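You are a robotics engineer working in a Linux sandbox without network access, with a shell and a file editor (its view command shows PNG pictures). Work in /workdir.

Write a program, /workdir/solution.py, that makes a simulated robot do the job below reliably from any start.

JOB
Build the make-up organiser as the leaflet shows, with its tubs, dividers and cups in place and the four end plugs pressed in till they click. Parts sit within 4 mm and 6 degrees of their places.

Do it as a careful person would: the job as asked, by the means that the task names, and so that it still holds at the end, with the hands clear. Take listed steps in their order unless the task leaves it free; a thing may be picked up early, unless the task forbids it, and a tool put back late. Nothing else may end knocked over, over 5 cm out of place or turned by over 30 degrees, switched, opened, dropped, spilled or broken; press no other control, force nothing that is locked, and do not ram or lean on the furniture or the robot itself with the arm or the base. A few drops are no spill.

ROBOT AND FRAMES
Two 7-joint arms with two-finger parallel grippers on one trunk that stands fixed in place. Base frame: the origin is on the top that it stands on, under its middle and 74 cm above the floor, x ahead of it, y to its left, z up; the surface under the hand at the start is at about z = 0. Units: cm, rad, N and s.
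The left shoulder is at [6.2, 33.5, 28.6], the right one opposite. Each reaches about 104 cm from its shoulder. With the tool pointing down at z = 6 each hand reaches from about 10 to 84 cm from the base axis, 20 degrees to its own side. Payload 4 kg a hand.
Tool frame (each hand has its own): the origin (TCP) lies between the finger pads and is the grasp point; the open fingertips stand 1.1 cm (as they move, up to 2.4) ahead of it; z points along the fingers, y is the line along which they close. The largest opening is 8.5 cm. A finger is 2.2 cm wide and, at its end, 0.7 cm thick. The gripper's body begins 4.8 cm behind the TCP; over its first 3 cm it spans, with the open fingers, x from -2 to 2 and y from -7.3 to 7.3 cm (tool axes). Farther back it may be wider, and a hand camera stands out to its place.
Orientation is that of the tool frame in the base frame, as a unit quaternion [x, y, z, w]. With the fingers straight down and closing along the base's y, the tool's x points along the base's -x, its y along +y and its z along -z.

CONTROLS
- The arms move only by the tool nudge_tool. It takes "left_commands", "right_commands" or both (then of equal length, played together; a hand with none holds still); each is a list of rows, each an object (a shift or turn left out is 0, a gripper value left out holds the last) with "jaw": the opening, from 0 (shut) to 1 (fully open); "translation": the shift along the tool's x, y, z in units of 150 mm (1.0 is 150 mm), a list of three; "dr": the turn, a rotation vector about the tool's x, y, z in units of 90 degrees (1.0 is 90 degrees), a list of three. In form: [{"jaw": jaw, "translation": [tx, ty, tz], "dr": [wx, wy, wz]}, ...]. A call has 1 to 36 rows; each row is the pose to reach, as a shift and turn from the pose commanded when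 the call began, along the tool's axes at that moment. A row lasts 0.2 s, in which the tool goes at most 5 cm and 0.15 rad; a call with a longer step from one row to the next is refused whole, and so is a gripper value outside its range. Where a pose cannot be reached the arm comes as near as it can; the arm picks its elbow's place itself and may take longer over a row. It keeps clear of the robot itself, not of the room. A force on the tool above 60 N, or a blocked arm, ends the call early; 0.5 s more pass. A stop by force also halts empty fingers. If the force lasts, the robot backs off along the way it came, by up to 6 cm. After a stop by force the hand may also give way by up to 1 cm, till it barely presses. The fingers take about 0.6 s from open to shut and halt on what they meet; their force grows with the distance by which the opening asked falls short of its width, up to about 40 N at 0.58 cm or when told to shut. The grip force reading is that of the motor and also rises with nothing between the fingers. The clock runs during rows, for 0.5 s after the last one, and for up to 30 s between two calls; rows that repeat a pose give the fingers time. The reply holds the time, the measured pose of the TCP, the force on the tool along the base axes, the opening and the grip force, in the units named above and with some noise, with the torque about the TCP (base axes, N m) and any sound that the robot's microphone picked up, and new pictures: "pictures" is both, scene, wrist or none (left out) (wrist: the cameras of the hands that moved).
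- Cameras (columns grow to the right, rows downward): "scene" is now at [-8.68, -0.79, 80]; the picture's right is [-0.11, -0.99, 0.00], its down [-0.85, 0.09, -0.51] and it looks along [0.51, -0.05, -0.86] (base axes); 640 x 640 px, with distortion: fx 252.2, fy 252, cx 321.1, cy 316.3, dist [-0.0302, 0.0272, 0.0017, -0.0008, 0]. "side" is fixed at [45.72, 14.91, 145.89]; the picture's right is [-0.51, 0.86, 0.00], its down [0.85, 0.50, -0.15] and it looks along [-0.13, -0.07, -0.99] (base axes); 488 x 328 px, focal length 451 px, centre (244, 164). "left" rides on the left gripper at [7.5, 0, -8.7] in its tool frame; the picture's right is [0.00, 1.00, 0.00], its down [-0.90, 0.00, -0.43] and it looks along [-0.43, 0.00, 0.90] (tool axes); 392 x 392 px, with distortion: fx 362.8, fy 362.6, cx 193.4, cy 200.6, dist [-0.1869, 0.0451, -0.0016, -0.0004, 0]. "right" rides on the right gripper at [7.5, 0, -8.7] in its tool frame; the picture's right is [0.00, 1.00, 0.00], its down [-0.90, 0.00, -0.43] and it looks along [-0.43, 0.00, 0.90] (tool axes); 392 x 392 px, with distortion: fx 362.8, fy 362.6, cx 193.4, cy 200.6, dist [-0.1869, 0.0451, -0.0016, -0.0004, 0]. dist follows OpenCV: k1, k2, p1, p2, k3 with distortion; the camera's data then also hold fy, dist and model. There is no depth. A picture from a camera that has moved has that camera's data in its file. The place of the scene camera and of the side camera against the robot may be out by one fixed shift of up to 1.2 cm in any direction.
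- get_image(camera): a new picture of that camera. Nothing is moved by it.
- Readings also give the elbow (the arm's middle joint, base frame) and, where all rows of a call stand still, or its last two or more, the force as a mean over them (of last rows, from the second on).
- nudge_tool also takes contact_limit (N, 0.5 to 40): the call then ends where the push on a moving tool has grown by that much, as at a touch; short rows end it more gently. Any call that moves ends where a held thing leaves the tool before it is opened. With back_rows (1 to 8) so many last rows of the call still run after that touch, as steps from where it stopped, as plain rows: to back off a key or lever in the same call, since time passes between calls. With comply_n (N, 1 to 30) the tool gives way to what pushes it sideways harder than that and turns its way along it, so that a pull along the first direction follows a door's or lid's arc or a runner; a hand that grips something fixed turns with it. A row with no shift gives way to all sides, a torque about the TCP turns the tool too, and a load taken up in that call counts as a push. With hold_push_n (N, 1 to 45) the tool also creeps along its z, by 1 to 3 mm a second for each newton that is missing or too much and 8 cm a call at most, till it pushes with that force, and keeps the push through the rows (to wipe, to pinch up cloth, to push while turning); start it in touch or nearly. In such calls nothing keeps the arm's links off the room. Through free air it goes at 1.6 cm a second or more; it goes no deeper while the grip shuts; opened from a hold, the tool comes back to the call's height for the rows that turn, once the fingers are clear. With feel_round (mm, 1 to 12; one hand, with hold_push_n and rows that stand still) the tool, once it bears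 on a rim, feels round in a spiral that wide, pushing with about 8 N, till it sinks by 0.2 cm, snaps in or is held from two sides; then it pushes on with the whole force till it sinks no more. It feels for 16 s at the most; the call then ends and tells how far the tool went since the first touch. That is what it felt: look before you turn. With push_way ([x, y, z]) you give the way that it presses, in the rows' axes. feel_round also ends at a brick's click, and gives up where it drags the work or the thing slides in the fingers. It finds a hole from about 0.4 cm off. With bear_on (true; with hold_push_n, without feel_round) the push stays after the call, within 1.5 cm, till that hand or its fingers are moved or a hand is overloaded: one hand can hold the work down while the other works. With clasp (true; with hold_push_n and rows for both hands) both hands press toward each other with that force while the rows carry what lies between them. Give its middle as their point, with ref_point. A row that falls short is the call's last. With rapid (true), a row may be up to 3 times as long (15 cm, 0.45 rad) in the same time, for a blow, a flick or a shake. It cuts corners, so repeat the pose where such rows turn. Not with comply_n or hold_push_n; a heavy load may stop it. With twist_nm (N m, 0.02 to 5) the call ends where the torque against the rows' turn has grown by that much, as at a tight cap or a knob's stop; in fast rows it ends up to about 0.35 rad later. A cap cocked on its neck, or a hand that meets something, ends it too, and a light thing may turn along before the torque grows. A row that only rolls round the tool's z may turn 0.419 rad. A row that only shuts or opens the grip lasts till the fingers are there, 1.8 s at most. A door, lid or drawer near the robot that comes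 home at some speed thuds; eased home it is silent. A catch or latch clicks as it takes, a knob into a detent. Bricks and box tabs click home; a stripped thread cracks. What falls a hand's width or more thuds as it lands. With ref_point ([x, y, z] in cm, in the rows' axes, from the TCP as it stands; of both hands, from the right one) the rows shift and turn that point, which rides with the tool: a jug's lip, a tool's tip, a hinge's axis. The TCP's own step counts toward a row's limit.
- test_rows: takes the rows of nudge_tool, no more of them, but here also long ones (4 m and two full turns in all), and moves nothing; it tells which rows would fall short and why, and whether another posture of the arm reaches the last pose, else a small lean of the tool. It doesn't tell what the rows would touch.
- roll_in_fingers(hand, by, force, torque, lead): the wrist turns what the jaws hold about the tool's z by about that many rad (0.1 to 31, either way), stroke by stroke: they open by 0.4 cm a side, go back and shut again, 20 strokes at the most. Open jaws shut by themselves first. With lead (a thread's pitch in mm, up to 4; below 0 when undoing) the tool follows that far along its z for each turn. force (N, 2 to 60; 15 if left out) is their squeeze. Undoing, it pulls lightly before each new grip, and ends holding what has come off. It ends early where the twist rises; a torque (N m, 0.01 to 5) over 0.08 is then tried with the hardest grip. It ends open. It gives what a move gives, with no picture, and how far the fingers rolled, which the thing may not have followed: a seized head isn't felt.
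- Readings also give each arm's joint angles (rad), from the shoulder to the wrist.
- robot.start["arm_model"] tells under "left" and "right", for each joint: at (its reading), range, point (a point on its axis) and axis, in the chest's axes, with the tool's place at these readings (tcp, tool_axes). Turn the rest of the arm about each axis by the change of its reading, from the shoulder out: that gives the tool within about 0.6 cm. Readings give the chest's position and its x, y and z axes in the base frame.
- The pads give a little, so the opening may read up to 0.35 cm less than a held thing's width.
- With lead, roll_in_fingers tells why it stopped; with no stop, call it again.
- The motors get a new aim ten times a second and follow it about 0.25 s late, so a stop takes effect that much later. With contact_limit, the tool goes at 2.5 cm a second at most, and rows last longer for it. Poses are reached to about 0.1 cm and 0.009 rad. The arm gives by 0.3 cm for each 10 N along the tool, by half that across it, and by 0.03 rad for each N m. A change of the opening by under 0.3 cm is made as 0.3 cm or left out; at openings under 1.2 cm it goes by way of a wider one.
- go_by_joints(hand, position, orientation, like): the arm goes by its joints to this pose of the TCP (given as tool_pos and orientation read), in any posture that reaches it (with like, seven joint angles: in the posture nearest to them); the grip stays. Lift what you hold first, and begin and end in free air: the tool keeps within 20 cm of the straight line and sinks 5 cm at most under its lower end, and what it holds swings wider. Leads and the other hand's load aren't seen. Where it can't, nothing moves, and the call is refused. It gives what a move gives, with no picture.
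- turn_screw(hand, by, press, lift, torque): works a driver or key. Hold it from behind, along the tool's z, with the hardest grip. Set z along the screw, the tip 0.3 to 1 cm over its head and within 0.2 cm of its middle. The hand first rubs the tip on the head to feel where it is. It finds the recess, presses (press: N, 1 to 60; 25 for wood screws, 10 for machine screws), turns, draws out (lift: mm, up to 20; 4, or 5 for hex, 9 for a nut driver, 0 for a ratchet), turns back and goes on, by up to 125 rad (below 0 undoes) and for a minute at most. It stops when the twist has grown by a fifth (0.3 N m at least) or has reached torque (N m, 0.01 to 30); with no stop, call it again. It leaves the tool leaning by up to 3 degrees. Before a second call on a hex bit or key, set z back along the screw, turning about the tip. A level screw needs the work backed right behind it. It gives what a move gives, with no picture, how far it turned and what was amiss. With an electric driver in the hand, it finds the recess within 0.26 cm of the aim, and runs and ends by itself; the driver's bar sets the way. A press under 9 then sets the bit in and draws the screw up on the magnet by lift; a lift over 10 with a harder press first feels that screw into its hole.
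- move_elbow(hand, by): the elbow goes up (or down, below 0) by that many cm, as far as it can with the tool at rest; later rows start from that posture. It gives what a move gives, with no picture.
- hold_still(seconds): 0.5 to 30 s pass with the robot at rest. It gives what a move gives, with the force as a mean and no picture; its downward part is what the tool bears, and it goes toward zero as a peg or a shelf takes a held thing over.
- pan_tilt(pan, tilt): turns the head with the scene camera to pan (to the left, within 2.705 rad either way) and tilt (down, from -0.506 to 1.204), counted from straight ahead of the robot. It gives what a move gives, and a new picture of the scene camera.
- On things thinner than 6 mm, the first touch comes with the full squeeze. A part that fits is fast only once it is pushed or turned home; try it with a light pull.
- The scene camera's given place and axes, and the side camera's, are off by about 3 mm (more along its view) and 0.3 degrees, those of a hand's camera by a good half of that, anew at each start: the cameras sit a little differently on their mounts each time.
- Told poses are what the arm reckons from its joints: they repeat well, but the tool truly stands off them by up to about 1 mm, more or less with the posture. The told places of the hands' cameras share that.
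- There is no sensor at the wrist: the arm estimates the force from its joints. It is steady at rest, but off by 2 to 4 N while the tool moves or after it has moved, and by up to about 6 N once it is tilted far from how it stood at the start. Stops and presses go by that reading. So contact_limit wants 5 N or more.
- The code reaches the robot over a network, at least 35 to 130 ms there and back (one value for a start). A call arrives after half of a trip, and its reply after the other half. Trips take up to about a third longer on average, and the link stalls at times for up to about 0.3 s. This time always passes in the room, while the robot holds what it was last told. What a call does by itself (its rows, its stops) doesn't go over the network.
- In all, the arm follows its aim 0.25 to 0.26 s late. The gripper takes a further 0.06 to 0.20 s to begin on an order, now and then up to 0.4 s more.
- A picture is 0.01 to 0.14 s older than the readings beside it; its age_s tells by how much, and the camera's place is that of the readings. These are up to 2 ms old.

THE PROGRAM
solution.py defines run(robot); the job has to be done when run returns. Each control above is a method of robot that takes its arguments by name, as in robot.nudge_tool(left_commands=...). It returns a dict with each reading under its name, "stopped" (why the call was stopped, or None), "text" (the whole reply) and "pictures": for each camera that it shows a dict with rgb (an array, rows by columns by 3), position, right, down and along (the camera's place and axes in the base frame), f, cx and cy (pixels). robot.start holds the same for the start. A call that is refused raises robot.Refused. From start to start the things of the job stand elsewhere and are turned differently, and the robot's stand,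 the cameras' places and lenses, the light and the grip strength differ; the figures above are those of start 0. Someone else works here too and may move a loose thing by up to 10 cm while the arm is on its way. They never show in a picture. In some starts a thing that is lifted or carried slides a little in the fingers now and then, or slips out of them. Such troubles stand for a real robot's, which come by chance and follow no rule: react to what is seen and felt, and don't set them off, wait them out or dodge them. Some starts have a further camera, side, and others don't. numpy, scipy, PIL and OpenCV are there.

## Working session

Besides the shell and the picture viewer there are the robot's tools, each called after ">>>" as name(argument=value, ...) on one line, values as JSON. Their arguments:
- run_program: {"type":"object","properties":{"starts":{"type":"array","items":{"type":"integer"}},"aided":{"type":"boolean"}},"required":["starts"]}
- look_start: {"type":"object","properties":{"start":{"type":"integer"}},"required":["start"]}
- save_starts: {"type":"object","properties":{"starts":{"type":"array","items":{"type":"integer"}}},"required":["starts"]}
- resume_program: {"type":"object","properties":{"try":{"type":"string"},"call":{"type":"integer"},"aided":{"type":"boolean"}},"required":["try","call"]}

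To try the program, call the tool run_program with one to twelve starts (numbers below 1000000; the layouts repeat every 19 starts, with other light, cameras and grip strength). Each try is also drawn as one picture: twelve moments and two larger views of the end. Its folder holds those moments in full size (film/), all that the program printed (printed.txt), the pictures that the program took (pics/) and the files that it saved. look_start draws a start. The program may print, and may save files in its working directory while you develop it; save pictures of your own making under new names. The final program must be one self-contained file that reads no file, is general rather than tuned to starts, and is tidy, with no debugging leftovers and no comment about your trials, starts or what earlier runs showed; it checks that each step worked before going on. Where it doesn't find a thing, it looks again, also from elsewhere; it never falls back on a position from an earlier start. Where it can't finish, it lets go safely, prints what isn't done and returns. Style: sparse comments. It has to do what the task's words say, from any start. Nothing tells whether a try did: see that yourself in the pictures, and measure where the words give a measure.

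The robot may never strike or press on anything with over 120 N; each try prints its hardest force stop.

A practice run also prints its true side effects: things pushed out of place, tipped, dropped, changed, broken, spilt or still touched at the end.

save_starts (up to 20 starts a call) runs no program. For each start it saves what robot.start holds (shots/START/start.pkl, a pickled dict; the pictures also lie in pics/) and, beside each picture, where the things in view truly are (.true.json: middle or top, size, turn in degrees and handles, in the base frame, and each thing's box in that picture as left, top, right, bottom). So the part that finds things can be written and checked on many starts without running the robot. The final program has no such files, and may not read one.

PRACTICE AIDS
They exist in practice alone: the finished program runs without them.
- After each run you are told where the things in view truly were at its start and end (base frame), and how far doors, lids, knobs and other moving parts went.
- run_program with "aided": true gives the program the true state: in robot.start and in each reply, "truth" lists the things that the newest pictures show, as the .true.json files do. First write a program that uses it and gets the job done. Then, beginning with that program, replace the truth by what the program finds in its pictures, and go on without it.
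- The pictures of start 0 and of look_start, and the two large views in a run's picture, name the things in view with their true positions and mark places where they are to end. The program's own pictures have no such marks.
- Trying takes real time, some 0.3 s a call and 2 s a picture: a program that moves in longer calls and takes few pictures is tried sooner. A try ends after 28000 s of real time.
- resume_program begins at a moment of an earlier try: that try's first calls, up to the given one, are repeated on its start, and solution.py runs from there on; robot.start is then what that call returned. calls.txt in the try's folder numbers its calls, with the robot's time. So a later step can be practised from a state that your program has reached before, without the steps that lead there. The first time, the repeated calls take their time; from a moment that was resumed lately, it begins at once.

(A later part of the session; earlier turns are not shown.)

```bash
cd /workdir && cat src/e_task.py
```

```text
# ---------------------------------------------------------------- the leaflet, and how parts are held

def pair(x, z):
    return [(x, 0, z), (-x, 0, z)]


def corners_at(z):
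    return [(x, y, z) for x, y in SOCKETS]


# kind, what it goes on, its places there, how deep it enters
STEPS = [("tub", "base", pair(4.09, 0.8), 0.5),
         ("post", "base", corners_at(0.8), 1.8),
         ("grooved shelf", "base", [(0, 0, 7.9)], 1.4),
         ("divider", "grooved shelf", pair(3.4, 1.8), 1.6),
         ("post", "grooved shelf", corners_at(1.8), 1.6),
         ("ringed shelf", "grooved shelf", [(0, 0, 8.9)], 1.4),
         ("plug", "ringed shelf", corners_at(2.2), 1.2),
         ("cup", "ringed shelf", pair(4.2, 1.8), 0.8)]

ALL_ROUND, ALONG_X, ALONG_Y = range(0, 360, 15), (0, 180), (90, 270)
RIM = (0.3, 1.45, [((0, s * 6.35, 3.4), ALONG_X) for s in SIGNS] + [((s * 10.85, 0, 3.4), ALONG_Y) for s in SIGNS])
# width between the fingers, how far they reach below the top, and the points on the top with the tool's headings
HOLDS = {"post": (1.6, 2.8, [((0, 0, 8.5), ALL_ROUND)]),
         "plug": (2.5, 1.9, [((0, 0, 2.5), ALL_ROUND)]),
         "cup": (5.0, 2.6, [((0, 0, 6), ALL_ROUND)]),
         "tub": (0.25, 2.2, [((0, s * 4.37, 4), ALONG_X) for s in SIGNS]
                 + [((s * 3.47, 0, 4), ALONG_Y) for s in SIGNS]),
         "divider": (0.36, 2.0, [((0, y, 4.2), ALONG_Y) for y in (0, 2, -2, 3.5, -3.5)]),
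         "grooved shelf": RIM, "ringed shelf": RIM}
X_AXIS, Y_AXIS, Z_AXIS = np.eye(3)
ANY_AXIS = [apply(pose(turn=about * angle * DEG), Y_AXIS) for about in (X_AXIS, Z_AXIS) for angle in range(15, 180, 15)]
# rough holds for a part that is hemmed in or tipped over: width, how far inside the pads' corner the site lies,
# greatest skew, and the sites with the lines along which the fingers close
PINCHES = {"post": (1.6, 0.5, 45, [((0, 0, z), Y_AXIS) for z in (1, 2.6, 4.25, 5.9, 7.5)]),
           "plug": (2.9, 0.55, 0, [((0, 0, z), Y_AXIS) for z in (0.6, 1.5, 1.9)]
                    + [((0, 0, 1.5), axis) for axis in ANY_AXIS]),
           "cup": (5.0, 1.0, 15, [((0, 0, z), Y_AXIS) for z in (1.5, 3, 4.5)]),
           "divider": (4.2, 0.13, 30, [((0, y, 2.1), Z_AXIS) for y in (0, 2.2, -2.2, 4.2, -4.2)]),
           "tub": (0.25, 1.0, 30, [site for s, a in product(SIGNS, (0, 1, -1))
                                   for site in (((1.2 * a, s * 4.37, 3), Y_AXIS), ((s * 3.47, 2 * a, 3), X_AXIS))]),
           "tipped tub": (3.95, 1.0, 15, [((x, y, 2), Z_AXIS) for x, y in product((0, 3, -3), (0, 2, -2, 3.9, -3.9))
                                          if abs(x) == 3 or abs(y) > 3])}
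TILTS = np.array((0, 15, -15, 25, -25, 35, -35)) * DEG
STEEP_TILTS = np.array((45, -45, 60, -60, 75, -75, 90, -90)) * DEG
FINGER_HALF, PLAY, DIVIDER_HEIGHT = 1.1, 1.3, 4.2
PLUG_HEAD, PLUG_PROUD = 1.2, 0.85  # how tall a plug's head is, and how high it stands at most till it is pressed
BACK_OFF = pose((0, 0, -13))


def grasps(kind):
    """Groups of tool poses in the part's frame, each with a handicap; the steep ones are for parts that lie."""
    width, depth, sites = HOLDS[kind]

    def group(tilt, depth):
        sin, cos = abs(np.sin(tilt)), np.cos(tilt)
        if abs(tilt) > 40 * DEG:
            across, down = min(width / 2 - 0.2, 1.3) - FINGER_HALF * cos, depth - FINGER_HALF * sin
        elif kind == "plug":  # so short a head needs the pads' lowest corner right by it
            across, down = FINGER_HALF * cos - 0.5, depth - FINGER_HALF * sin
        else:
            across, down = (depth / 2 - 0.9 * sin) * sin / cos, depth - 0.9 * sin
        tool = pointing((np.sign(tilt) * across, 0, -down), 0, tilt) @ pose((0, 0, -fingertip(width)))
        return np.array([pose(top) @ spin(heading * DEG) @ tool for top, headings in sites for heading in headings])

    lever = np.array([np.hypot(*top[:2]) for top, headings in sites for _ in headings])
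    off_centre = 0.15 * lever + 6 * (lever > 8)
    for tilt in np.r_[TILTS, STEEP_TILTS] if kind in ROUND else TILTS:
        by_corner = 40 * DEG < abs(tilt) < 50 * DEG
        handicap = off_centre + 0.5 * (tilt < 0) + by_corner * (3 if kind == "plug" else 0.5)
        yield handicap, group(tilt, depth)
        if kind == "plug":
            yield handicap + 5, group(tilt, PLUG_HEAD)
        if kind in ROUND:
            yield 1 + by_corner, flip(kind) @ group(tilt, 2.3 if kind == "plug" else depth)


def pinch_kind(part):
    return "tipped tub" if part.kind == "tub" and part.pose[2, 2] < 0.8 else part.kind


def pinches(part, skew):
    """Tool poses that pinch a part from above as it lies, the fingers closing askew by that angle."""
    width, inside, _, sites = PINCHES[pinch_kind(part)]
    tips = []
    for (site, axis), sign in product(sites, SIGNS):
        at, (x, y, slope) = apply(part.pose, site), part.pose[:3, :3] @ axis * sign
        if abs(slope) < 0.5 and at[2] > part.middle[2] - 1:
            roll = 0 if part.kind in ROUND else np.arcsin(slope)
            # at the low edge of a propped divider, a finger that leans with it would meet the floor
            for share in (1, 0.5, 0) if part.kind == "divider" and abs(roll) > 0.1 else (1,):
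                frame = pose(at, (0, 0, np.arctan2(-x, y) + skew)) @ pose(turn=share * roll * X_AXIS)
                deeper = (1 - share) * abs(roll) * width / 2
                tips += [frame @ pointing((0, 0, -deeper), 0, tilt) for tilt in np.r_[TILTS, STEEP_TILTS[:4]]]
    ends = [pose((s * (FINGER_HALF - inside), 0, inside - fingertip(width))) for s in (0, 1, -1)]
    return np.array([tip @ end for tip, end in product(tips, ends)])


def nearest_rest(part, grasp):
    """The turn with which a pinched part is laid down much as it lies now: a tub flat, a divider with level pads."""
    if part.kind in ROUND:
        return tuple(turn_of(part.pose))
    up, across = part.pose[2, :3], grasp[:3, 1]
    up = up * (abs(up) == abs(up).max()) if part.kind == "tub" else up - across * (up @ across)
    return tuple(Rotation.align_vectors([Z_AXIS], [up])[0].as_rotvec())


def edgewise(end):
    """The tool pose that takes a lying divider edge to edge, near one end."""
    tips = pointing((0, 4.3 * end, -0.16), -end * np.pi / 2)
    return pose(SHAPES["divider"].middle) @ lean(-np.pi / 2) @ tips @ pose((0, 0, -fingertip(DIVIDER_HEIGHT)))


def facewise(end):
    """The tool pose that takes it over by its faces."""
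    return pointing((0, -1.2 * end, 2.2), end * np.pi / 2) @ pose((0, 0, -fingertip(HOLDS["divider"][0])))


def corner_first(seat, hold):
    """Poses by which a tub dips the corner next to the hold into its frame, is drawn into it and is set down."""
    out = np.copysign((1, 1, 0), hold[:3, 3])
    corner = out * (3.6, 4.5, 0)
    tipped = pose(turn=(-5 * DEG * out[1], 6 * DEG * out[0], 0))
    stages = [(-0.3, 1.0, tipped), (-0.3, 0.03, tipped), (0.24, 0.03, tipped), (0.1, 0.03, pose()), (0.1, -0.4, pose())]
    return [seat.pose @ pose(corner + along * out + (0, 0, up)) @ turn @ pose(-corner) for along, up, turn in stages]


def turns(kind):
    """The turns after which a part looks the same."""
    spins = [spin(angle * DEG) for angle in (ALL_ROUND if kind in ROUND else ALONG_X)]
    return np.array(spins + [T @ flip(kind) for T in spins if kind == "post"])


def way_in(part, rough=False):
    """The shifts by which the fingers come to a hold: from above, or along the wall of a part that is tipped.

    At the thin edges of a lying divider they feel on for the floor."""
    if rough:
        return [pose((0, 0, -0.45 * (part.kind == "divider")))]
    tipped = part.kind not in ROUND and part.pose[2, 2] < 0.97
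    return [pose(3.2 * part.pose[:3, 2])] * int(tipped) + [pose()]


def strain(tools, arm, terrain, points, roll=0.35):
    """Per tool pose, how awkward it is for the joints and how tight for the hand; inf where it won't do."""
    fine = (abs(tools[:, 2, 1]) < roll) & (tools[:, 2, 2] < 0.05)
    cost = np.where(fine, 1.5 * np.arccos(-0.9999 * tools[:, 2, 2]) ** 2, np.inf)
    if fine.any():
        room = np.minimum(joint_room(tools[fine], arm.side), joint_room(pose((0, 0, 8)) @ tools[fine], arm.side))
        cost[fine] += np.where(room > 0, 2 * ramp(room, 0.4, 0) ** 2, np.inf)
    fine = np.isfinite(cost)
    if fine.any():
        lift = terrain.lift(tools[fine], points)
        blocked = (lift[0] > 0) | (lift[-1] > TALL / 2)
        cost[fine] += np.where(blocked, np.inf, np.array([3, 1, 0.3]) @ ramp(lift[1:], 0, 2))
    return cost


class Seat:
    """A place for a part, on a support or (with none) anywhere on the table."""

    def __init__(self, kind, place, support=None, depth=0):
        self.kind, self.place, self.support, self.depth = kind, place, support, depth

    @property
    def pose(self):
        return self.support.pose @ self.place if self.support else self.place

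    def holds(self, part):
        """Whether a measured part sits here; a plug may still have to be pressed in."""
        shift = apply(inverse(self.pose), part.middle) - part.shape.middle
        upright = abs(part.pose[2, 2]) if part.kind == "post" else part.pose[2, 2]
        proud, slant = PLUG_PROUD if part.kind == "plug" else 0.2, 2 if part.kind == "tub" else 5
        in_place = np.hypot(*shift[:2]) < 0.35 and -0.3 < shift[2] < proud
        return part.score > LIKELY and in_place and upright > np.cos(slant * DEG)


# ---------------------------------------------------------------- the work

# where the cameras look from: x, y (on the arm's side), the tool's heading (toward that side) and tilt
SURVEY = [(x, y, -90, -25) for x, y in ((30, 41), (48, 42), (46, 23), (42, 5), (28, 5), (30, 23))]
WIDER_SURVEY = [(34, 48, 180, 0), (38, 28, 180, 0), (36, 8, 180, 0), (46, 4, 180, -10), (38, 14, -90, 0),
                (50, 30, -135, -25), (48, 44, 135, -10), (36, 42, 110, 0)]
MOST_TROUBLES, MOST_IN_A_ROW = 25, 12


class Builder:
    def __init__(self, robot):
        self.robot = robot
        self.arms = [Arm(robot, "left", 1), Arm(robot, "right", -1)]
        self.scene = Scene()
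        self.troubles = self.in_a_row = 0
        self.dice = np.random.default_rng(0)

    def other(self, arm):
        return self.arms[arm is self.arms[0]]

    def terrain(self, arm, but=None):
        return self.scene.terrain(self.other(arm), but)

    def reach(self, arm, target, gap=None, look=False):
        path = route(arm.aim, target, arm.side, self.terrain(arm), arm.points(max(arm.gap, gap or 0)), bool(arm.load))
        if path is None and gap is not None and gap < arm.gap - 1:
            arm.jaws(gap)
            path = route(arm.aim, target, arm.side, self.terrain(arm), arm.points(), False)
        if path is None:
            raise Trouble(f"the {arm.name} arm finds no free way")
        return arm.go(path, gap, look)

    def park(self, arm):
        if distance(arm.aim, arm.home) > 1:
            self.reach(arm, arm.home)
        if abs(arm.swivel) > 0.3:
            arm.unwind(arm.home)

    def free_up(self, arm):
        """Gets the other arm out of the way, and this one's elbow back up if it has wandered."""
        self.park(self.other(arm))
        if abs(arm.swivel) > 0.7 and not arm.load:
            self.park(arm)

    def travel(self, arm, target, gap=None, look=False):
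        self.park(self.other(arm))
        return self.reach(arm, target, gap, look)

    def wake(self, arms):
        """Brings arms home from any posture."""
        for arm in arms:
            arm.move(raised(arm.aim, 37 - arm.aim[2, 3]))
        for arm in arms:
            arm.unwind(pointing((42, 33 * arm.side, 37), np.pi))
            arm.move(arm.home)

    # ------------------------------------------------------------ looking

    def glance(self, arm, target):
        """A list with the view from that pose, or none if it is out of reach."""
        self.free_up(arm)
        path = route(arm.aim, target, arm.side, self.terrain(arm), arm.points(OPEN), False)
        return [arm.go(path, OPEN, True)] if path and joint_room([target], arm.side)[0] > 0 else []

    def sweep(self, stations):
        return [view for arm in self.arms for x, y, heading, tilt in stations
                for view in self.glance(arm, pointing((x, y * arm.side, 35), arm.side * heading * DEG, tilt * DEG))]

    def viewpoint(self, arm, tool, part, terrain=None):
        """A pose turned much like the tool from which the camera sees the whole part."""
        size = np.ptp(part.shape.corners, axis=0).max()
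        tilt = np.clip(-np.arcsin(tool[2, 0]), -35 * DEG, 35 * DEG)
        tool = pointing((0, 0, 0), heading_of(tool), tilt)
        aside = np.clip(-tilt, (10 + 0.5 * size) * DEG, 26 * DEG)
        ray = tool[:3, :3] @ (-np.sin(aside), 0, np.cos(aside))
        start = pose(part.middle - apply(tool, MOUNT[:3, 3])) @ tool
        tools = np.array([pose(-reach * ray) @ start for reach in np.arange(14 + 0.7 * size, 45, 1.5)])
        clear = (terrain or self.terrain(arm)).lift(tools, arm.points(OPEN))[-1] < 0
        good = clear & (joint_room(tools, arm.side) > 0) & (tools[:, 2, 3] > 12.5)
        return tools[good.argmax()] if good.any() else None

    def look_at(self, arm, tool, part):
        self.free_up(arm)
        target = self.viewpoint(arm, tool, part)
        return self.travel(arm, raised(tool, 12) if target is None else target, OPEN, True)

    def look_round(self, part, count):
        """Near views of a part from different sides, those first that the organiser doesn't block."""
        arm = self.arms[int(part.middle[1] < 0)]
        terrain, views = self.terrain(arm), []
        tools = [self.viewpoint(arm, pointing((0, 0, 0), heading * DEG, tilt * DEG), part, terrain)
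                 for heading in range(0, 360, 30) for tilt in (0, 20)]
        tools = [T for T in tools if T is not None]

        def merit(T):
            eye = apply(T, MOUNT[:3, 3])
            blocked = any(other.hides(part.middle, eye) for other in self.scene.built if other is not part)
            apart = min([np.linalg.norm(eye - view.eye) for view in views] + [12])
            return apart - 0.2 * distance(T, part.pose) - 20 * blocked

        while tools and len(views) < count:
            views += self.glance(arm, tools.pop(np.argmax([merit(T) for T in tools])))
        return views

    def search(self, views):
        """Finds the missing parts, with more and more pictures while any is missing."""
        scene = self.scene

        def scan(views, platform=None):
            doubtful = scene.discover(views, platform) if views else []
            visited, most = [], 2 + sum(map(scene.missing, STOCK))
            for part in doubtful:
                unseen = all(np.linalg.norm(part.middle - at) > 2 for at in visited)
                if unseen and scene.is_new(part) and len(visited) < most:
                    visited.append(part.middle)
                    close = self.look_round(part, 3)
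                    if close:
                        scene.discover(close, platform, part)
            return not any(map(scene.missing, STOCK))
< truncated lines 299-480 >
... on, places, depth in STEPS:
            support = next(part for part in self.scene.built if part.kind == on)
            done = [part for part in self.scene.built if part.kind == kind]
            seats = [Seat(kind, pose(place), support, depth) for place in places]
            seats = [seat for seat in seats if not any(map(seat.holds, done))]
            if seats:
                return seats
        return []

    # ------------------------------------------------------------ handling

    def grab(self, arm, part, grasp, opening, least, most, shifts):
        """Comes by way of the shifts and shuts the fingers on a part, which has to leave a gap from least to most."""
        views = [self.look_at(arm, part.pose @ grasp, part)]
        score = self.locate(part, views, 0.9)
        entry = shifts[0] @ part.pose @ grasp
        over = part.corners[:, 2].max() + 1.2 - apply(entry, hand_points(opening))[:, 2].min()
        views.append(self.travel(arm, raised(entry, max(over, 0)), opening, True))
        self.locate(part, views, 0.4, 0.68 * score)
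        untouched = all(arm.feel(shift @ part.pose @ grasp, 0.45, 8) for shift in shifts)
        self.scene.forget(part)  # even a miss may shift it
        if not untouched and (arm.at - part.pose @ grasp)[2, 3] > 0.3:
            raise Trouble(f"the fingers met something at the {part.kind}")
        arm.jaws(0)
        if not least < arm.gap < most:
            arm.jaws(opening)
            raise Trouble(f"the fingers missed the {part.kind}")
        centred = pose((inverse(arm.at) @ part.pose @ grasp)[:3, 3] * (1, 0, 1))
        arm.load, arm.grip, arm.origin = part, centred @ inverse(grasp), part.pose

    def lift_off(self, arm):
        """Lifts the held part out of its stand, and draws it away from anything tall that it nearly touches."""
        arm.move(raised(arm.aim, 2.2), step=0.8)
        steps = [pose((x, y, 0)) @ arm.aim for x, y in product((0, 1.4, -1.4), repeat=2)]
        lift = np.maximum(self.terrain(arm).lift(steps, arm.points()), 0)
        best = (np.array([9, 3, 1, 0]) @ lift).argmin()
        if best and lift[1, 0] > 4:
            arm.move(steps[best], step=0.6)

    def pick(self, arm, part, grasp, width):
        shifts = way_in(part, rough=width == DIVIDER_HEIGHT)
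        self.grab(arm, part, grasp, width + PLAY, max(width / 2, width - 0.3), width + 0.2, shifts)
        self.lift_off(arm)

    def align(self, arm, seat, turn):
        """Brings the part just over its seat, by what the camera sees of both; returns the tool's pose when seated."""
        for _ in range(3):
            hover = raised(seat.pose @ turn @ inverse(arm.grip), seat.depth + 1.2)
            far = distance(arm.aim, hover) > 3
            view = self.travel(arm, hover, look=True) if far else arm.move(hover, look=True, step=0.6)
            if not self.check_grip(arm, view) and seat.support:
                raise Trouble(f"the {seat.kind} sits askew in the fingers")
            if seat.support and "shelf" not in seat.kind:
                held = [(arm.load.shape, view.tool @ arm.grip)]
                self.scene.measure_stack([view], seat.support, 0.25 if seat.kind == "tub" else 0.6, cover=held)
            target = seat.pose @ turn @ inverse(arm.grip)
            if np.hypot(*(target - hover)[:2, 3]) < 0.35:
                break
        return target

    def lower(self, arm, target, depth):
        entry = raised(target, min(depth + 0.4, arm.aim[2, 3] - target[2, 3]))
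        path = between(arm.aim, entry, 0.25) + between(entry, raised(target, -0.5), 0.2)
        arm.follow(path, contact_limit=10 if depth else 5)

    def tuck(self, arm, seat, turn):
        hold = turn @ inverse(arm.grip)
        tools = [arm.aim] + [T @ hold for T in corner_first(seat, hold)]
        arm.follow([T for A, B in zip(tools, tools[1:]) for T in between(A, B, 0.22, 0.04)], contact_limit=10)

    def insert(self, arm, seat, turn):
        """Lowers the held part till it sits; where it stays on an edge, looks anew and then feels round."""
        for attempt in range(4):
            target, gap = self.align(arm, seat, turn), arm.gap
            if seat.kind == "tub":
                self.tuck(arm, seat, turn)
            else:
                self.lower(arm, target, seat.depth)
            for feel in ({}, {"feel_round": 3})[:1 + (attempt > 0 and seat.kind != "tub")]:
                arm.push(14 if feel else 10, **feel)
                short, twisted = arm.at[2, 3] - target[2, 3], seat.kind == "tub" and arm.gap > gap + 0.05
                if short < max(0.25, seat.depth - 0.55) and not twisted:
                    return
            if 0.25 < short - seat.depth < 1:  # higher than any edge: it has slid down in the fingers
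                arm.grip = inverse(arm.at) @ raised(arm.at @ arm.grip, seat.depth - short)
            arm.rise(1.4)
        raise Trouble(f"the {seat.kind} doesn't go into its place")

    def let_go(self, arm):
        part, arm.load = arm.load, None
        arm.jaws(arm.gap + PLAY)
        over = part.corners[:, 2].max() + 0.8 - apply(arm.aim, arm.points())[:, 2].min()
        arm.rise(np.clip(over, 1, 6) + 0.5)

    def lay_down(self, arm, seat, turn):
        in_rack = seat.kind == "divider" and holder(seat.kind, seat.pose)
        self.lower(arm, self.align(arm, seat, turn), 1.6 if in_rack else 0)
        arm.load.pose = settled(seat.kind, seat.pose)
        self.scene.loose.append(arm.load)
        self.let_go(arm)

    def inspect(self, arm, seat, part):
        """Checks that a part is seen to sit in its seat, in doubt from several sides."""
        views = [self.look_at(arm, arm.aim, part)]
        for more in (0, 3):
            views += self.look_round(part, more)
            self.scene.measure_stack(views, part if part.kind in FLOORS else seat.support, 0.6)
            seen = self.measure_seated(seat, views)
            if seat.holds(seen):
                return
        self.scene.built.remove(part)
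        raise Trouble(f"the {part.kind} doesn't sit in its place")

    def press(self, plug):
        """Presses a plug with the shut fingers, ever harder, till it clicks; one that is flush has clicked before."""
        top = apply(plug.pose, (0, 0, 2.5))
        tools = np.array([pointing(top, heading * DEG, tilt) @ pose((-FINGER_HALF * np.sign(tilt), 0, 0))
                          for tilt in TILTS for heading in ALL_ROUND]) @ pose((0, 0, -fingertip(0)))
        costs = np.array([strain(pose((0, 0, 0.5)) @ tools, arm, self.terrain(arm, plug), hand_points(0))
                          + [15 * abs(T[2, 0]) + 0.1 * angle_between(arm.aim, T) for T in tools]
                          + 2 * (distance(arm.aim, plug.pose) > 20) for arm in self.arms])
        costs += self.variety(costs.shape)
        which, best = np.unravel_index(costs.argmin(), costs.shape)
        arm, tool = self.arms[which], tools[best]
        self.travel(arm, raised(tool, 2.2), 0)
        arm.clicked = plug.clicked
        arm.feel(raised(tool, -0.5), 0.25, 6)
        flush = abs(arm.at[2, 3] - tool[2, 3]) < 0.2
        for force in (22, 34, 45):
            arm.push(force)
            if not arm.clicked:  # under load the arm gives sideways, which cocks the plug
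                arm.follow(between(arm.aim, pose((tool - arm.at)[:3, 3] * (1, 1, 0)) @ arm.aim, 0.15))
            if arm.clicked:
                break
        else:
            arm.follow(between(arm.aim, raised(arm.aim, -0.25), 0.05))
        plug.pressed = arm.clicked or flush
        arm.rise(3.5)
        if not plug.pressed:
            self.scene.built.remove(plug)
            raise Trouble("the plug doesn't click")

    def seat_part(self, arm, seat, turn):
        part, arm.clicked = arm.load, False
        self.insert(arm, seat, turn)
        part.pose, part.clicked = seat.pose, arm.clicked
        self.scene.built.append(part)
        self.let_go(arm)
        self.inspect(arm, seat, part)

    def fit_part(self, arm, part, grasp, seat, turn):
        hides_seat = part.kind == "tub" or part.kind in FLOORS or not -0.6 < (seat.pose @ turn @ grasp)[2, 0] < 0.1
        if hides_seat and distance(part.pose, seat.pose) > 10:
            self.check_stack(self.look_at(arm, seat.pose @ turn @ grasp, seat.support), seat.support, 0.8)
        self.pick(arm, part, grasp, HOLDS[part.kind][0])
        self.seat_part(arm, seat, turn)

    def hand_over(self, giver):
        """Passes a divider from a hold by its edges to the other hand's hold by its faces; returns that arm."""
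        taker, width = self.other(giver), HOLDS["divider"][0]
        place, end = self.best_meeting(giver)
        deeper = apply(inverse(edgewise(end)) - giver.grip, giver.load.shape.middle)[2]
        self.travel(giver, place @ edgewise(end) @ pose((0, 0, deeper)))
        self.reach(taker, place @ facewise(end) @ BACK_OFF, width + 2)
        taker.move(place @ facewise(end) @ pose((0, 0, -3)), step=1.5)
        taker.feel(place @ facewise(end), 0.45, 8)
        taker.jaws(0)
        if abs(taker.gap - width) < 0.2:
            taker.load, taker.grip, taker.origin, giver.load = giver.load, inverse(facewise(end)), giver.origin, None
        idle = giver if taker.load else taker
        idle.jaws(idle.gap + 2)
        idle.move(idle.aim @ BACK_OFF, step=1.5)
        self.park(idle)
        if not taker.load:
            raise Trouble("the divider wasn't passed over")
        return taker

    def pull_out(self, pinch, useful):
        """Takes up a hemmed-in or tipped part by a rough hold; returns the arm, a roomy spot and the turn there."""
        arm, part, grasp, opening, turned = pinch
        spots = self.spare_seats(part.kind, nearest_rest(part, turned))
        if not spots:
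            raise Trouble(f"there is no room to lay the {part.kind} down")
        self.grab(arm, part, grasp, opening, PINCHES[pinch_kind(part)][0] / 2, opening, way_in(part, True))
        arm.grip = inverse(turned)
        self.lift_off(arm)
        return arm, *self.easiest_seat(arm, spots, useful)

    def rearrange(self, parts, seats):
        """Lays a part that can't go straight to its seat so that it can, or else where there is more room."""
        def useful(spot):
            laid = [Part(kind, settled(kind, spot.pose))]
            return self.jobs(laid, seats) or kind == "divider" and self.best_edgewise(laid)

        kind, self.in_a_row = parts[0].kind, self.in_a_row + 0.5
        if self.in_a_row > MOST_IN_A_ROW:
            raise Trouble(f"no {kind} can be brought to its place")
        rests = (UPRIGHT, ON_SIDE, TOPPLING, ON_HEAD) if kind in ROUND else (UPRIGHT,) * (kind != "divider")
        jobs = [job for rest in rests for job in self.jobs(parts, self.spare_seats(kind, rest))[:8]]
        if jobs:
            arm, part, grasp, spot, turn = next((job for job in jobs if useful(job[3])), jobs[0])
            self.pick(arm, part, grasp, HOLDS[kind][0])
        elif pinch := self.best_pinch(parts):
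            arm, spot, turn = self.pull_out(pinch, useful)
        elif other := self.in_the_way(parts):
            return self.rearrange([other], [])
        else:
            raise Trouble(f"no {kind} can be taken up")
        part = arm.load
        self.lay_down(arm, spot, turn)
        views = self.look_round(part, 3)
        if views:
            self.scene.forget(part)
            self.scene.discover(views, close_to=part)

    def advance(self, seats):
        """Fills one of the seats, or brings a part nearer to that."""
        kind = seats[0].kind
        parts = [part for part in self.scene.loose if part.kind == kind]
        if not parts:
            raise Trouble(f"no {kind} is to be found")
        self.scene.unsink()
        jobs = self.jobs(parts, seats)
        lying = not jobs and kind == "divider" and self.best_edgewise(parts)
        if jobs:
            self.fit_part(*jobs[0])
        elif lying:
            self.pick(*lying, DIVIDER_HEIGHT)
            arm = self.hand_over(lying[0])
            self.seat_part(arm, *self.easiest_seat(arm, seats))
        else:
            return self.rearrange(parts, seats)
        self.in_a_row = 0

    def put_away(self, arm):
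        """Sets down what the hand holds: where it came from, in an empty rack or on a free spot."""
        self.check_grip(arm, arm.move(arm.aim, look=True))
        kind, scene = arm.load.kind, self.scene
        seats = [Seat(kind, arm.origin)]
        if kind == "divider":
            seats += [Seat(kind, T) for T in scene.racks if all(distance(T, part.pose) > 1 for part in scene.loose)]
        if kind in ROUND:
            seats = self.spare_seats(kind, UPRIGHT) + self.spare_seats(kind, ON_SIDE) or seats
        self.lay_down(arm, *self.easiest_seat(arm, seats))

    def recover(self):
        """Empties the hands and takes them home."""
        for arm in sorted(self.arms, key=lambda arm: -distance(arm.aim, arm.home)):
            try:
                if arm.load:
                    self.put_away(arm)
                self.park(arm)
            except Trouble:
                self.wake([arm])
                if arm.load:
                    raise

    def set_down(self):
        """As a last resort, lowers what is still held till it touches something and lets go of it there."""
        for arm in [arm for arm in self.arms if arm.load]:
            arm.feel(raised(arm.aim, -arm.aim[2, 3]), 0.5, 6)
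            arm.load = None
            arm.jaws(arm.gap + PLAY)
            arm.rise(15)

    def attempt(self, *steps):
        """Runs the steps; tells whether that went without trouble."""
        try:
            for step in steps:
                step()
            return True
        except (Trouble, self.robot.Refused, ValueError, cv2.error) as trouble:
            print(f"Trouble: {trouble}.")
            self.troubles, self.in_a_row = self.troubles + 1, self.in_a_row + 1
            return False

    def work(self):
        """Goes through the leaflet's remaining steps."""
        while True:
            for plug in [part for part in self.scene.built if part.kind == "plug" and not part.pressed]:
                self.press(plug)
            seats = self.open_seats()
            if not seats:
                return
            self.advance(seats)

    def build(self):
        self.attempt(lambda: self.wake(self.arms))
        while self.troubles < MOST_TROUBLES and self.in_a_row < MOST_IN_A_ROW:
            if self.attempt(self.recover, self.survey, self.work):
                break
        if not any(self.attempt(self.recover) for _ in range(3)):
            self.attempt(self.set_down)


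def run(robot):
    builder = Builder(robot)
    builder.build()
    done = [part.kind for part in builder.scene.built if part.kind != "plug" or part.pressed]
    todo = [f"{count - done.count(kind)} x {kind}" for kind, count in STOCK.items() if done.count(kind) < count]
    print("Not done: " + ", ".join(todo) if todo else "The organiser is built.")
```

```bash
cd /workdir && sed -n 296,483p src/e_task.py
```

```text
                    if close:
                        scene.discover(close, platform, part)
            return not any(map(scene.missing, STOCK))

        if scan(views):
            return
        if scene.built:
            near = self.look_round(scene.top, 4)
            self.adopt_seated(near)
            shelves = [part for part in scene.loose if part.kind in FLOORS]
            if scan(near, scene.top) or scan(near) or any(scan(views, shelf) for shelf in shelves):
                return
        scan(self.sweep(WIDER_SURVEY))

    def adopt_seated(self, views):
        """Counts as built a missing part that is seen in its seat."""
        for seat in self.open_seats():
            part = self.measure_seated(seat, views)
            if self.scene.missing(seat.kind) and part.score > SURE and seat.holds(part):
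                self.scene.built.append(Part(seat.kind, seat.pose))

    def survey(self):
        scene, views = self.scene, self.sweep(SURVEY)
        if not scene.built:
            for arm in self.arms:
                arm.camera.calibrate([view for view in views if view.camera is arm.camera])
            scene.learn_room(views)
        else:
            if all(seat.kind != "tub" for seat in self.open_seats()):  # from afar, a tub on an edge looks seated
                self.adopt_seated(views)
            scene.find_stack(views)
        scene.recheck(views)
        self.search(views)
        if not scene.built:
            raise Trouble("the base is not to be seen")
        scene.find_bare(views)
        scene.set_bounds()

    def locate(self, part, views, shift, enough=0.37):
        """Measures a loose part anew and checks that the latest view still has it; returns the score."""
        seen = self.scene.examine(part.kind, part.pose, views, shift, but=part)
        cover = self.scene.cover(part)
        if part.kind in FLOORS:  # seen from close by, black shines grey
            gone = fit(part.shape, seen.pose, views[-1:], (0.1, 0.1, 0.1, 0.01, 0.01, 0.01), cover=cover)[1] < 0.37
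        else:
            in_sight = views[-1].shows(apply(seen.pose, part.shape.points), cover).mean() > 0.3
            gone = in_sight and painted(part.shape, seen.pose, views[-1:], cover) < 0.37
        if gone or seen.score < enough:
            self.scene.forget(part)
            raise Trouble(f"the {part.kind} isn't where it was")
        part.pose = seen.pose
        return seen.score

    def check_grip(self, arm, view):
        """Measures how the part sits in the fingers, where it may have slid down; tells whether it is held well."""
        frame = view.tool @ pose((0, 0, fingertip(arm.gap) - 0.8))
        fits = []
        for slid in np.arange(0, HOLDS[arm.load.kind][1], 0.35):
            spread = (0.15, 0.15, 0.15 if slid else 0.06, 0.015, 0.015, 0.015)
            T, score = fit(arm.load.shape, raised(view.tool @ arm.grip, -slid), [view], spread, (0, 1), frame)
            fits.append((score - 0.04 * (slid > 0) - 0.02 * slid, T))
        score, T = max(fits, key=lambda found: found[0])
        if score > 0.36:
            arm.grip = inverse(view.tool) @ T
        return score > (0.36 if arm.load.kind == "plug" else 0.22)

    def check_stack(self, view, support, shift):
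        if self.scene.measure_stack([view], support, shift) < 0.35:
            raise Trouble("the organiser isn't where it was")

    def measure_seated(self, seat, views):
        shape, views = SHAPES[seat.kind], facing(views, SHAPES[seat.kind], seat.pose)
        cover = [(part.shape, part.pose) for part in self.scene.built if not seat.holds(part)]
        spread, axes = (0.2, 0.2, 0.9, 0.02, 0.02, 0.02), (0, 1, 2)
        if seat.kind == "tub":  # it may lean on one side of its frame
            spread, axes = (0.4, 0.4, 0.4, 0.06, 0.06, 0.03), range(6)
        T, score = fit(shape, seat.pose, views, spread, axes, cover=cover)
        score *= min(1, painted(shape, T, views, cover) / 0.5)
        return Part(seat.kind, right_way_round(seat.kind, T, views, cover), score)

    # ------------------------------------------------------------ planning

    def variety(self, shape=None):
        """Random costs, so that a way that keeps failing gives place to others."""
        return min(self.in_a_row, 6) * self.dice.random(shape)

    def best_put(self, arm, grasp, seat, terrain, points):
        """The cost of seating a part that is so held, and the part's turn there."""
        place = raised(seat.pose, PLUG_PROUD) if seat.kind == "plug" and seat.support else seat.pose
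        costs = strain(place @ turns(seat.kind) @ grasp, arm, terrain, points, 0.35 if seat.kind in ROUND else 0.5)
        return costs.min(), turns(seat.kind)[costs.argmin()]

    def easiest_seat(self, arm, seats, useful=bool):
        """The seat, by preference a useful and upright one, and the turn with which the held part is best put down."""
        terrain, points = self.terrain(arm), hand_points(arm.gap + PLAY)
        puts = [(*self.best_put(arm, inverse(arm.grip), seat, terrain, points), seat) for seat in seats]
        puts.sort(key=lambda put: put[0] + 3 * (put[2].pose[2, 2] < 0.9))
        _, turn, seat = next((put for put in puts if put[0] < np.inf and useful(put[2])), puts[0])
        return seat, turn

    def best_picks(self, arm, parts, points):
        """For each way of holding such a part, the cost of the easiest pick, the part and the grasp."""
        picks, dividers = {}, [part for part in self.scene.loose if part.kind == "divider"]
        for part in parts:
            terrain = self.terrain(arm, part)
            crossing = 4 * ramp(-arm.side * part.middle[1], 0, 25)
            # posts that stand in the way of a divider go first
            later = 0.15 * min([distance(part.pose, divider.pose) for divider in dividers] + [12])
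            for n, (handicap, group) in enumerate(grasps(part.kind)):
                roll = 0.35 if part.kind in ROUND else 0.85
                costs = [strain(shift @ part.pose @ group, arm, terrain, points, roll) for shift in way_in(part)]
                costs = np.max(costs, 0) + (handicap + crossing + later)
                for i, cost in enumerate(costs + self.variety(len(costs))):
                    way = n, 0 if part.kind in ROUND else i
                    if cost < picks.get(way, [np.inf])[0]:
                        picks[way] = cost, part, group[i]
        return picks.values()

    def jobs(self, parts, seats):
        """The ways to bring one of the parts to one of the seats, easiest first: arm, part, grasp, seat, turn."""
        width = HOLDS[parts[0].kind][0]
        options, points = [], np.vstack([hand_points(width + PLAY), pad_ends(width)])
        for arm in self.arms:
            terrain = self.terrain(arm, parts[0] if len(parts) == 1 else None)
            for (cost, part, grasp), seat in product(self.best_picks(arm, parts, points), seats):
                put, turn = self.best_put(arm, grasp, seat, terrain, points)
                options.append((cost + put + 0.3 * (distance(arm.aim, arm.home) < 1), arm, part, grasp, seat, turn))
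        return [job for cost, *job in sorted(options, key=lambda option: option[0]) if cost < np.inf]

    def best_pinch(self, parts):
        """The easiest rough hold on one of the parts: arm, part, grasp, opening and the grasp once it has turned."""
        options = []
        for arm, part in product(self.arms, [part for part in parts if part.kind in PINCHES and len(pinches(part, 0))]):
            terrain, (width, _, most, _) = self.terrain(arm, part), PINCHES[pinch_kind(part)]
            for skew, play in product(np.arange(-most, most + 1, 15) * DEG, (PLAY, PLAY / 2)):
                tools, opening = pinches(part, skew), width / np.cos(skew) + 2 * FINGER_HALF * abs(np.tan(skew)) + play
                costs = strain(tools, arm, terrain, hand_points(opening), 0.5) + 3 * abs(skew) - 2 * play
                costs += 0.2 * np.linalg.norm(tools[:, :2, 3] - part.middle[:2], axis=1)
                costs += self.variety(len(tools))
                grasp, turned = inverse(part.pose) @ [tools[costs.argmin()], pinches(part, 0)[costs.argmin()]]
                options.append((costs.min(), arm, part, grasp, opening, turned))
        cost, *pinch = min(options, key=lambda option: option[0], default=[np.inf])
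        return pinch if cost < np.inf else None

    def in_the_way(self, parts):
        """A small loose part without which one of these could be taken up."""
        loose = self.scene.loose
        for other in [other for other in loose if other.kind in ROUND and other not in parts]:
            if any(np.linalg.norm(other.middle - part.middle) < 14 for part in parts):
                loose.remove(other)
                freed = self.best_pinch(parts)
                loose.append(other)
                if freed:
                    return other
        return None

    def best_edgewise(self, parts):
        """The easiest hold on a lying divider by its edges: arm, part and grasp."""
        points, picks = hand_points(DIVIDER_HEIGHT + PLAY), list(product(self.arms, parts, map(edgewise, SIGNS)))
        costs = [strain(np.array([part.pose @ grasp]), arm, self.terrain(arm, part), points, 0.6)[0]
                 + 4 * ramp(-arm.side * part.middle[1], 0, 25) + self.variety()
                 for arm, part, grasp in picks]
        return picks[np.argmin(costs)] if min(costs) < np.inf else None

    def best_meeting(self, giver):
        """Where both hands reach a divider that leans toward the taker, and the end that the giver holds there."""
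        choices = [(pose((x, y, z), (0, 0, (swing - 90 * giver.side) * DEG)) @ lean(np.pi / 4), end)
                   for x, y, z, swing, end in product((26, 34, 42), (-14, 0, 14), (8, 14, 20, 26), (-30, 0, 30), SIGNS)]
        cost = np.array([0.1 * T[2, 3] for T, _ in choices])
        for arm, hold in ((giver, edgewise), (self.other(giver), facewise)):
            tools = np.array([T @ hold(end) for T, end in choices])
            room = np.minimum(joint_room(tools, arm.side), joint_room(tools @ BACK_OFF, arm.side))
            cost += 5 * ramp(room, 0.5, 0) ** 2 + 100 * (self.terrain(arm).lift(tools, hand_points(OPEN))[-1] > 0)
        return choices[cost.argmin()]

    def spare_seats(self, kind, rest):
        T = resting(kind, rest)
        radius = np.linalg.norm(apply(T, SHAPES[kind].corners)[:, :2], axis=1).max()
        headings = [0] if kind in ROUND and rest == UPRIGHT else range(0, 360, 45)
        return [Seat(kind, spot @ spin(heading * DEG) @ T)
                for spot in self.scene.free_spots(radius + 0.5) for heading in headings]

    def open_seats(self):
        """The empty seats of the first step that isn't done."""
        for kind, on, places, depth in STEPS:
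            support = next(part for part in self.scene.built if part.kind == on)
            done = [part for part in self.scene.built if part.kind == kind]
            seats = [Seat(kind, pose(place), support, depth) for place in places]
```

```bash
cd /workdir && cat src/d_scene.py; cat lg.sh; cat ex9.py
```

```text
# ---------------------------------------------------------------- what stands where

STOCK = {"ringed shelf": 1, "base": 1, "grooved shelf": 1, "tub": 2, "cup": 2, "divider": 2, "post": 8, "plug": 4}
FLOORS = {"base": 0.8, "grooved shelf": 1.8, "ringed shelf": 1.8}
LEAFLET_HALF_WIDTH, LEAFLET_HEIGHT, LEAFLET_SLOPE = 22, 28, 2.4
ON_POSTS, ON_RIM, MAST_RADIUS = 7.8, 1.6, 5


class Part:
    def __init__(self, kind, T, score=1.0):
        self.kind, self.shape, self.pose, self.score = kind, SHAPES[kind], T, score
        self.clicked = self.pressed = False

    @property
    def middle(self):
        return apply(self.pose, self.shape.middle)

    @property
    def corners(self):
        return apply(self.pose, self.shape.corners)

    def hides(self, point, eye):
        back = inverse(self.pose)
        return self.shape.hides(apply(back, [point]), apply(back, eye), 0)[0]

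    def encloses(self, point):
        half = np.ptp(self.shape.corners, axis=0) / 2 + 0.5
        return (abs(apply(inverse(self.pose), point) - self.shape.middle) < half).all()


class Scene:
    def __init__(self):
        self.plan = Plan((-4, -84), (84, 84))
        self.loose, self.built, self.racks, self.rings = [], [], [], []
        self.leaflet = pose((45, 0, 0))
        self.left, self.right, self.far = 62, -58, 64
        self.ground, self.trays, self.bare = (np.zeros(self.plan.x.shape, np.float32) for _ in range(3))

    @property
    def parts(self):
        return self.built + self.loose

    @property
    def top(self):
        """The base or the last shelf that was put on."""
        return [part for part in self.built if part.kind in FLOORS][-1]

    def cover(self, but=None):
        return [(part.shape, part.pose) for part in self.parts if part is not but]

    def missing(self, kind):
        return STOCK[kind] - sum(part.kind == kind for part in self.parts)

    def behind_leaflet(self):
        """Per cell, how far it lies behind the leaflet's foot; below 0 where the leaflet isn't."""
        local = apply(inverse(self.leaflet), np.dstack([self.plan.x, self.plan.y, 0 * self.plan.x]))
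        return np.where(abs(local[..., 1]) < LEAFLET_HALF_WIDTH, local[..., 0], -1)

    def learn_room(self, views):
        wood = self.plan.paint(views, "wood", TRAY_FLOOR)
        self.leaflet = find_leaflet(wood, self.plan)
        corners = [(a * TRAY_HALF[0], b * TRAY_HALF[1], 0) for a, b in product(SIGNS, SIGNS)]
        trays = [find_tray(wood, self.plan, side) for side in SIGNS]
        self.rings = [T @ pose((x, side * y, TRAY_FLOOR)) for T, side in zip(trays, SIGNS) for x, y in TRAY_RINGS]
        self.trays = np.max([self.plan.stamp(apply(T, corners)) for T in trays], 0).astype(np.float32)
        self.ground = np.where(cv2.erode(self.trays, disc(0.6)), TRAY_FLOOR, TRAY_RIM * self.trays)

    def find_bare(self, views):
        """Maps where the table and the trays are seen to be empty."""
        wood = cv2.blur(self.plan.paint(views, "wood", 0, self.cover()), (5, 5)) > 0.6
        plain = cv2.blur(self.plan.paint(views, "plain", TRAY_FLOOR, self.cover()), (3, 3)) > 0.86
        self.bare = np.where(self.trays, plain, wood) & (self.behind_leaflet() < 0)

    def grounded(self, kind, T):
        """The pose lowered or raised on to the tray or the table under it."""
        on_tray = sample(self.trays, self.plan.cells(apply(T, SHAPES[kind].middle)))
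        return raised(T, TRAY_FLOOR * (0.5 if "shelf" in kind else on_tray) - foot(kind, T))

    def unsink(self):
        """Raises the small loose parts that were measured as a little sunk into the table or a tray."""
        for part in self.loose:
            sunk = self.grounded(part.kind, part.pose)[2, 3] - part.pose[2, 3]
            if 0 < sunk < 0.3 and part.kind not in FLOORS:
                part.pose = raised(part.pose, sunk)

    def examine(self, kind, guess, views, shift=0.9, askew=False, but=None):
        return Part(kind, *settle(kind, guess, facing(views, SHAPES[kind], guess), self.cover(but), shift, askew))

    def askew(self, kind, guess, views, shift, handicap):
        part = self.examine(kind, guess, views, shift, True)
        part.score -= handicap
        return part

    def leaning(self, part, views, handicap):
        """The part as it is seen to lean on something, if that fits better in spite of the handicap."""
        return max(part, self.askew(part.kind, part.pose, views, 0.6, handicap), key=lambda part: part.score)

    def tumbles(self, kind, views, near):
        """Fits of a part that may have come to rest in any way, near to a sighting or else anywhere."""
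        reach = 2 + np.linalg.norm(np.ptp(SHAPES[kind].corners, axis=0)) / 2
        anywhere = np.array([(5, self.right, 0), (self.far, self.left, 26)])
        box = (near.middle - reach, near.middle + reach) if near else anywhere
        for T in tumbled(kind, views, *box, self.cover(), 3):
            for guess in [T] + [T @ flip(kind)] * (kind not in ("post", "divider")):
                yield self.askew(kind, guess, views, 0.9, 0.08)

    def candidates(self, kind, rest, views, platform, near, count):
        """Fits of a part that rests in that way on the platform, or else on the table or a tray."""
        allowed, floors = self.behind_leaflet() < 0, [TRAY_FLOOR / 2]
        if platform:
            allowed = cv2.dilate(self.plan.stamp(platform.corners), disc(2))
            floor = platform.pose[2, 3] + FLOORS[platform.kind]
            floors = [floor + ON_POSTS] if kind in FLOORS else [floor, floor + ON_RIM]
        plan = Plan(near.middle[:2] - 16, near.middle[:2] + 16) if near else self.plan
        allowed = sample(allowed, self.plan.cells(np.dstack([plan.x, plan.y])))
        for floor in floors:
            for guesses in sightings(kind, rest, views, plan, floor, allowed, self.cover(), count):
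                fits = [self.examine(kind, T if platform else self.grounded(kind, T), views) for T in guesses]
                part = max(fits, key=lambda part: part.score)
                if platform and part.score > FOUND:
                    yield self.leaning(part, views, 0.03)
                elif not any(base.encloses(part.middle * (1, 1, 0)) for base in self.built[:1]):
                    yield part

    def is_new(self, part):
        return self.missing(part.kind) and not any(other.encloses(part.middle) for other in self.parts
                                                   if other.shape.paint == part.shape.paint)

    def discover(self, views, platform=None, close_to=None):
        """Adds the missing parts that the views clearly show; returns the doubtful sightings.

        Only views taken close to a sighting settle a doubt, or tell how a plug or a fallen part rests."""
        doubtful = []
        for tipped, paint in product((True,) if close_to else (False, True), ("black", "pink", "gold")):
            kinds = [kind for kind in STOCK if SHAPES[kind].paint == paint and self.missing(kind)]
            count = 2 + sum(map(self.missing, kinds)) * (not close_to)
            found = [part for kind in kinds for rest in RESTS[kind][:None if tipped else 1] if tipped or kind != "plug"
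                     for part in self.candidates(kind, rest, views, platform, close_to or platform, count)]
            if close_to:
                found += [self.examine(close_to.kind, close_to.pose, views)] * (close_to.kind in kinds)
                found = [part for part in found if np.linalg.norm(part.middle - close_to.middle) < 5]
            found = [self.leaning(part, views, 0.08) if tipped and FOUND < part.score < CLEAR and self.is_new(part)
                     and (close_to or part.kind != "plug") else part for part in found]
            if tipped and (close_to or not platform) and all(part.score < CLEAR for part in filter(self.is_new, found)):
                found += [part for kind in kinds if kind != "plug" and kind == (close_to.kind if close_to else kind)
                          for part in self.tumbles(kind, views, close_to)]
            for part in sorted(found, key=lambda part: -part.score):
                enough = LIKELY if close_to else np.inf if tipped else CLEAR
                if part.score > enough and self.is_new(part):
                    part.pose = settled(part.kind, right_way_round(part.kind, part.pose, views, self.cover()))
                    (self.built if part.kind == "base" else self.loose).append(part)
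                elif tipped and part.score > FOUND:
                    doubtful.append(part)
        return sorted(filter(self.is_new, doubtful), key=lambda part: -part.score)

    def recheck(self, views):
        """Forgets the loose parts that are no longer seen where they were."""
        for part in list(self.loose):
            seen = self.examine(part.kind, part.pose, views, 0.4, but=part)
            if seen.score < min(0.45, 0.7 * part.score):
                self.forget(part)
            elif distance(seen.pose, part.pose) > 0.3:
                part.pose = seen.pose

    def measure_stack(self, views, support, shift, guess=None, cover=()):
        """Fits the part that is built on, with its posts, and takes the fit over if it is good; returns its score."""
        guess = support.pose if guess is None else guess
        shape, cover = Shape(), list(cover)
        for part in self.built:
            place = inverse(support.pose) @ part.pose
            if part is support or (part.kind == "post" and place[2, 3] > 0):
                shape.include(part.shape, place[:3, 3])
            else:
                cover.append((part.shape, guess @ place))
        guess = raised(guess, -self.built[0].pose[2, 3])
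        T, score = fit(shape, guess, views, (shift, shift, 0.02, 0.001, 0.001, shift / 15), (0, 1, 5), cover=cover)
        if score > SURE:
            change = pose(T[:3, 3], (0, 0, heading_of(T))) @ inverse(support.pose)
            for part in self.built:
                part.pose = change @ part.pose
        return score

    def find_stack(self, views):
        """Brings the organiser's pose up to date, wherever it is seen."""
        top, allowed = self.top, self.behind_leaflet() < 0
        found = sightings(top.kind, RESTS[top.kind][0], views, self.plan, top.pose[2, 3], allowed, (), 3)
        for guess, in chain([[top.pose]], found):
            guess = guess @ spin(np.pi * (guess[:3, 0] @ top.pose[:3, 0] < 0))
            if self.measure_stack(facing(views, top.shape, guess), top, 0.9, guess) > SURE:
                return

    def forget(self, part):
        """Notes that a loose part has gone from its place; its stand stays behind."""
        self.loose.remove(part)
        for shape, T in holder(part.kind, part.pose):
            corners = apply(T, shape.corners)
            self.ground = np.maximum(self.ground, self.plan.stamp(corners) * corners[:, 2].max())
            self.racks += [T] * (part.kind == "divider")

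    def free_spots(self, radius):
        """A few roomy places to each side, on the table or a tray, with nothing within the radius."""
        plan = self.plan
        level = cv2.morphologyEx(self.ground, cv2.MORPH_GRADIENT, disc(CELL)) == 0
        busy = np.max([plan.stamp(part.corners) for part in self.parts], 0)
        room = CELL * cv2.distanceTransform((self.bare & level & (busy == 0)).astype(np.uint8), cv2.DIST_L2, 5)
        merit = np.minimum(CELL * cv2.distanceTransform(1 - busy, cv2.DIST_L2, 5), 12) + np.minimum(room, radius + 3)
        usable = (room > radius) & (plan.x > 15) & (abs(plan.y) < 55)
        merit = usable * (merit + 30 - 0.3 * np.hypot(plan.x - 34, 0.6 * plan.y))
        for side in SIGNS * 3:
            cell = np.unravel_index((merit * (side * plan.y > 0)).argmax(), merit.shape)
            if merit[cell] > 0:
                yield pose((plan.x[cell], plan.y[cell], self.ground[cell]))
            merit[np.hypot(plan.x - plan.x[cell], plan.y - plan.y[cell]) < 10] = 0

    def terrain(self, other_arm, but=None):
        """What an arm has to keep clear of while the other one is at home."""
        plan = self.plan
        height = np.maximum(self.ground, np.minimum(LEAFLET_SLOPE * self.behind_leaflet(), LEAFLET_HEIGHT))
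        solids = self.cover(but) + [stand for part in self.loose for stand in holder(part.kind, part.pose)]
        solids += [(PLUG_RING, T) for T in self.rings if not (but and distance(T, but.pose) < 0.6)]
        for shape, T in solids:
            for hull in shape.hulls:
                hull = apply(T, hull)
                height = np.maximum(height, plan.stamp(hull) * np.float32(hull[:, 2].max()))
        for side in SIGNS:
            height[np.hypot(plan.x - SHOULDER[0], plan.y - side * SHOULDER[1]) < 5.5] = 36
        height[np.hypot(np.maximum(plan.x, 0), plan.y) < MAST_RADIUS] = 74
        other = np.vstack([apply(other_arm.home, other_arm.points()), SHOULDER * (1, other_arm.side, 1)])
        height[plan.stamp(other) > 0] = TALL
        height[(plan.x < -3.5) | (plan.x > self.far) | (plan.y < self.right) | (plan.y > self.left)] = TALL
        return Terrain(plan, height)

    def set_bounds(self):
        """Walls may stand close by, so the arms keep near the area in which things were seen."""
        corners = np.vstack([part.corners for part in self.parts])
        self.left, self.right = max(68, corners[:, 1].max() + 10), min(-55, corners[:, 1].min() - 10)
        self.far = max(self.leaflet[0, 3] + 17, corners[:, 0].max() + 5)
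#!/bin/bash
# lg.sh RUN from to  (by call numbers)
awk -v a=$2 -v b=$3 '/^  #/{n=substr($1,2)+0} n>=a&&n<=b' /workdir/runs/$1/log.txt | sed -E 's/\{"(left|right) joints allow[^}]*\}//; s/, "(left|right) joints allow[^]]*\]//; s/the force on the tool changed by as much as was asked[^"]*/touch/; s/stopped in row/row/; s/ nudge//; s/,? ?.hardest press of base[^}]*//; s/\{\}//; s/.contact_limit.: /lim/; s/.stopped.: //; s/ \((left|right) hand\)//; s/\b0\./\./g; s/ +/ /g; s/\[ /[/g' | cut -c1-${4:-200}
def experiment(b):
    for a in b.arms: a.aim = a.at; a.camera = Camera(); a.load = None; say('at', a.at[:3, 3], a.gap)
    if any(.1 < a.gap < 4.5 for a in b.arms): return
    b.troubles = b.in_a_row = 0
    b.recover(); views = b.sweep(SURVEY)
    for a in b.arms: a.camera.calibrate([v for v in views if v.camera is a.camera])
    t = Scene(); t.learn_room(views); b.scene.rings = t.rings
    def dividers():
        while b.open_seats()[0].kind == 'divider': b.advance(b.open_seats())
    while b.in_a_row < MOST_IN_A_ROW and not b.attempt(b.recover, b.survey, dividers): pass
    b.attempt(b.recover); print('built', len(b.scene.built))
```

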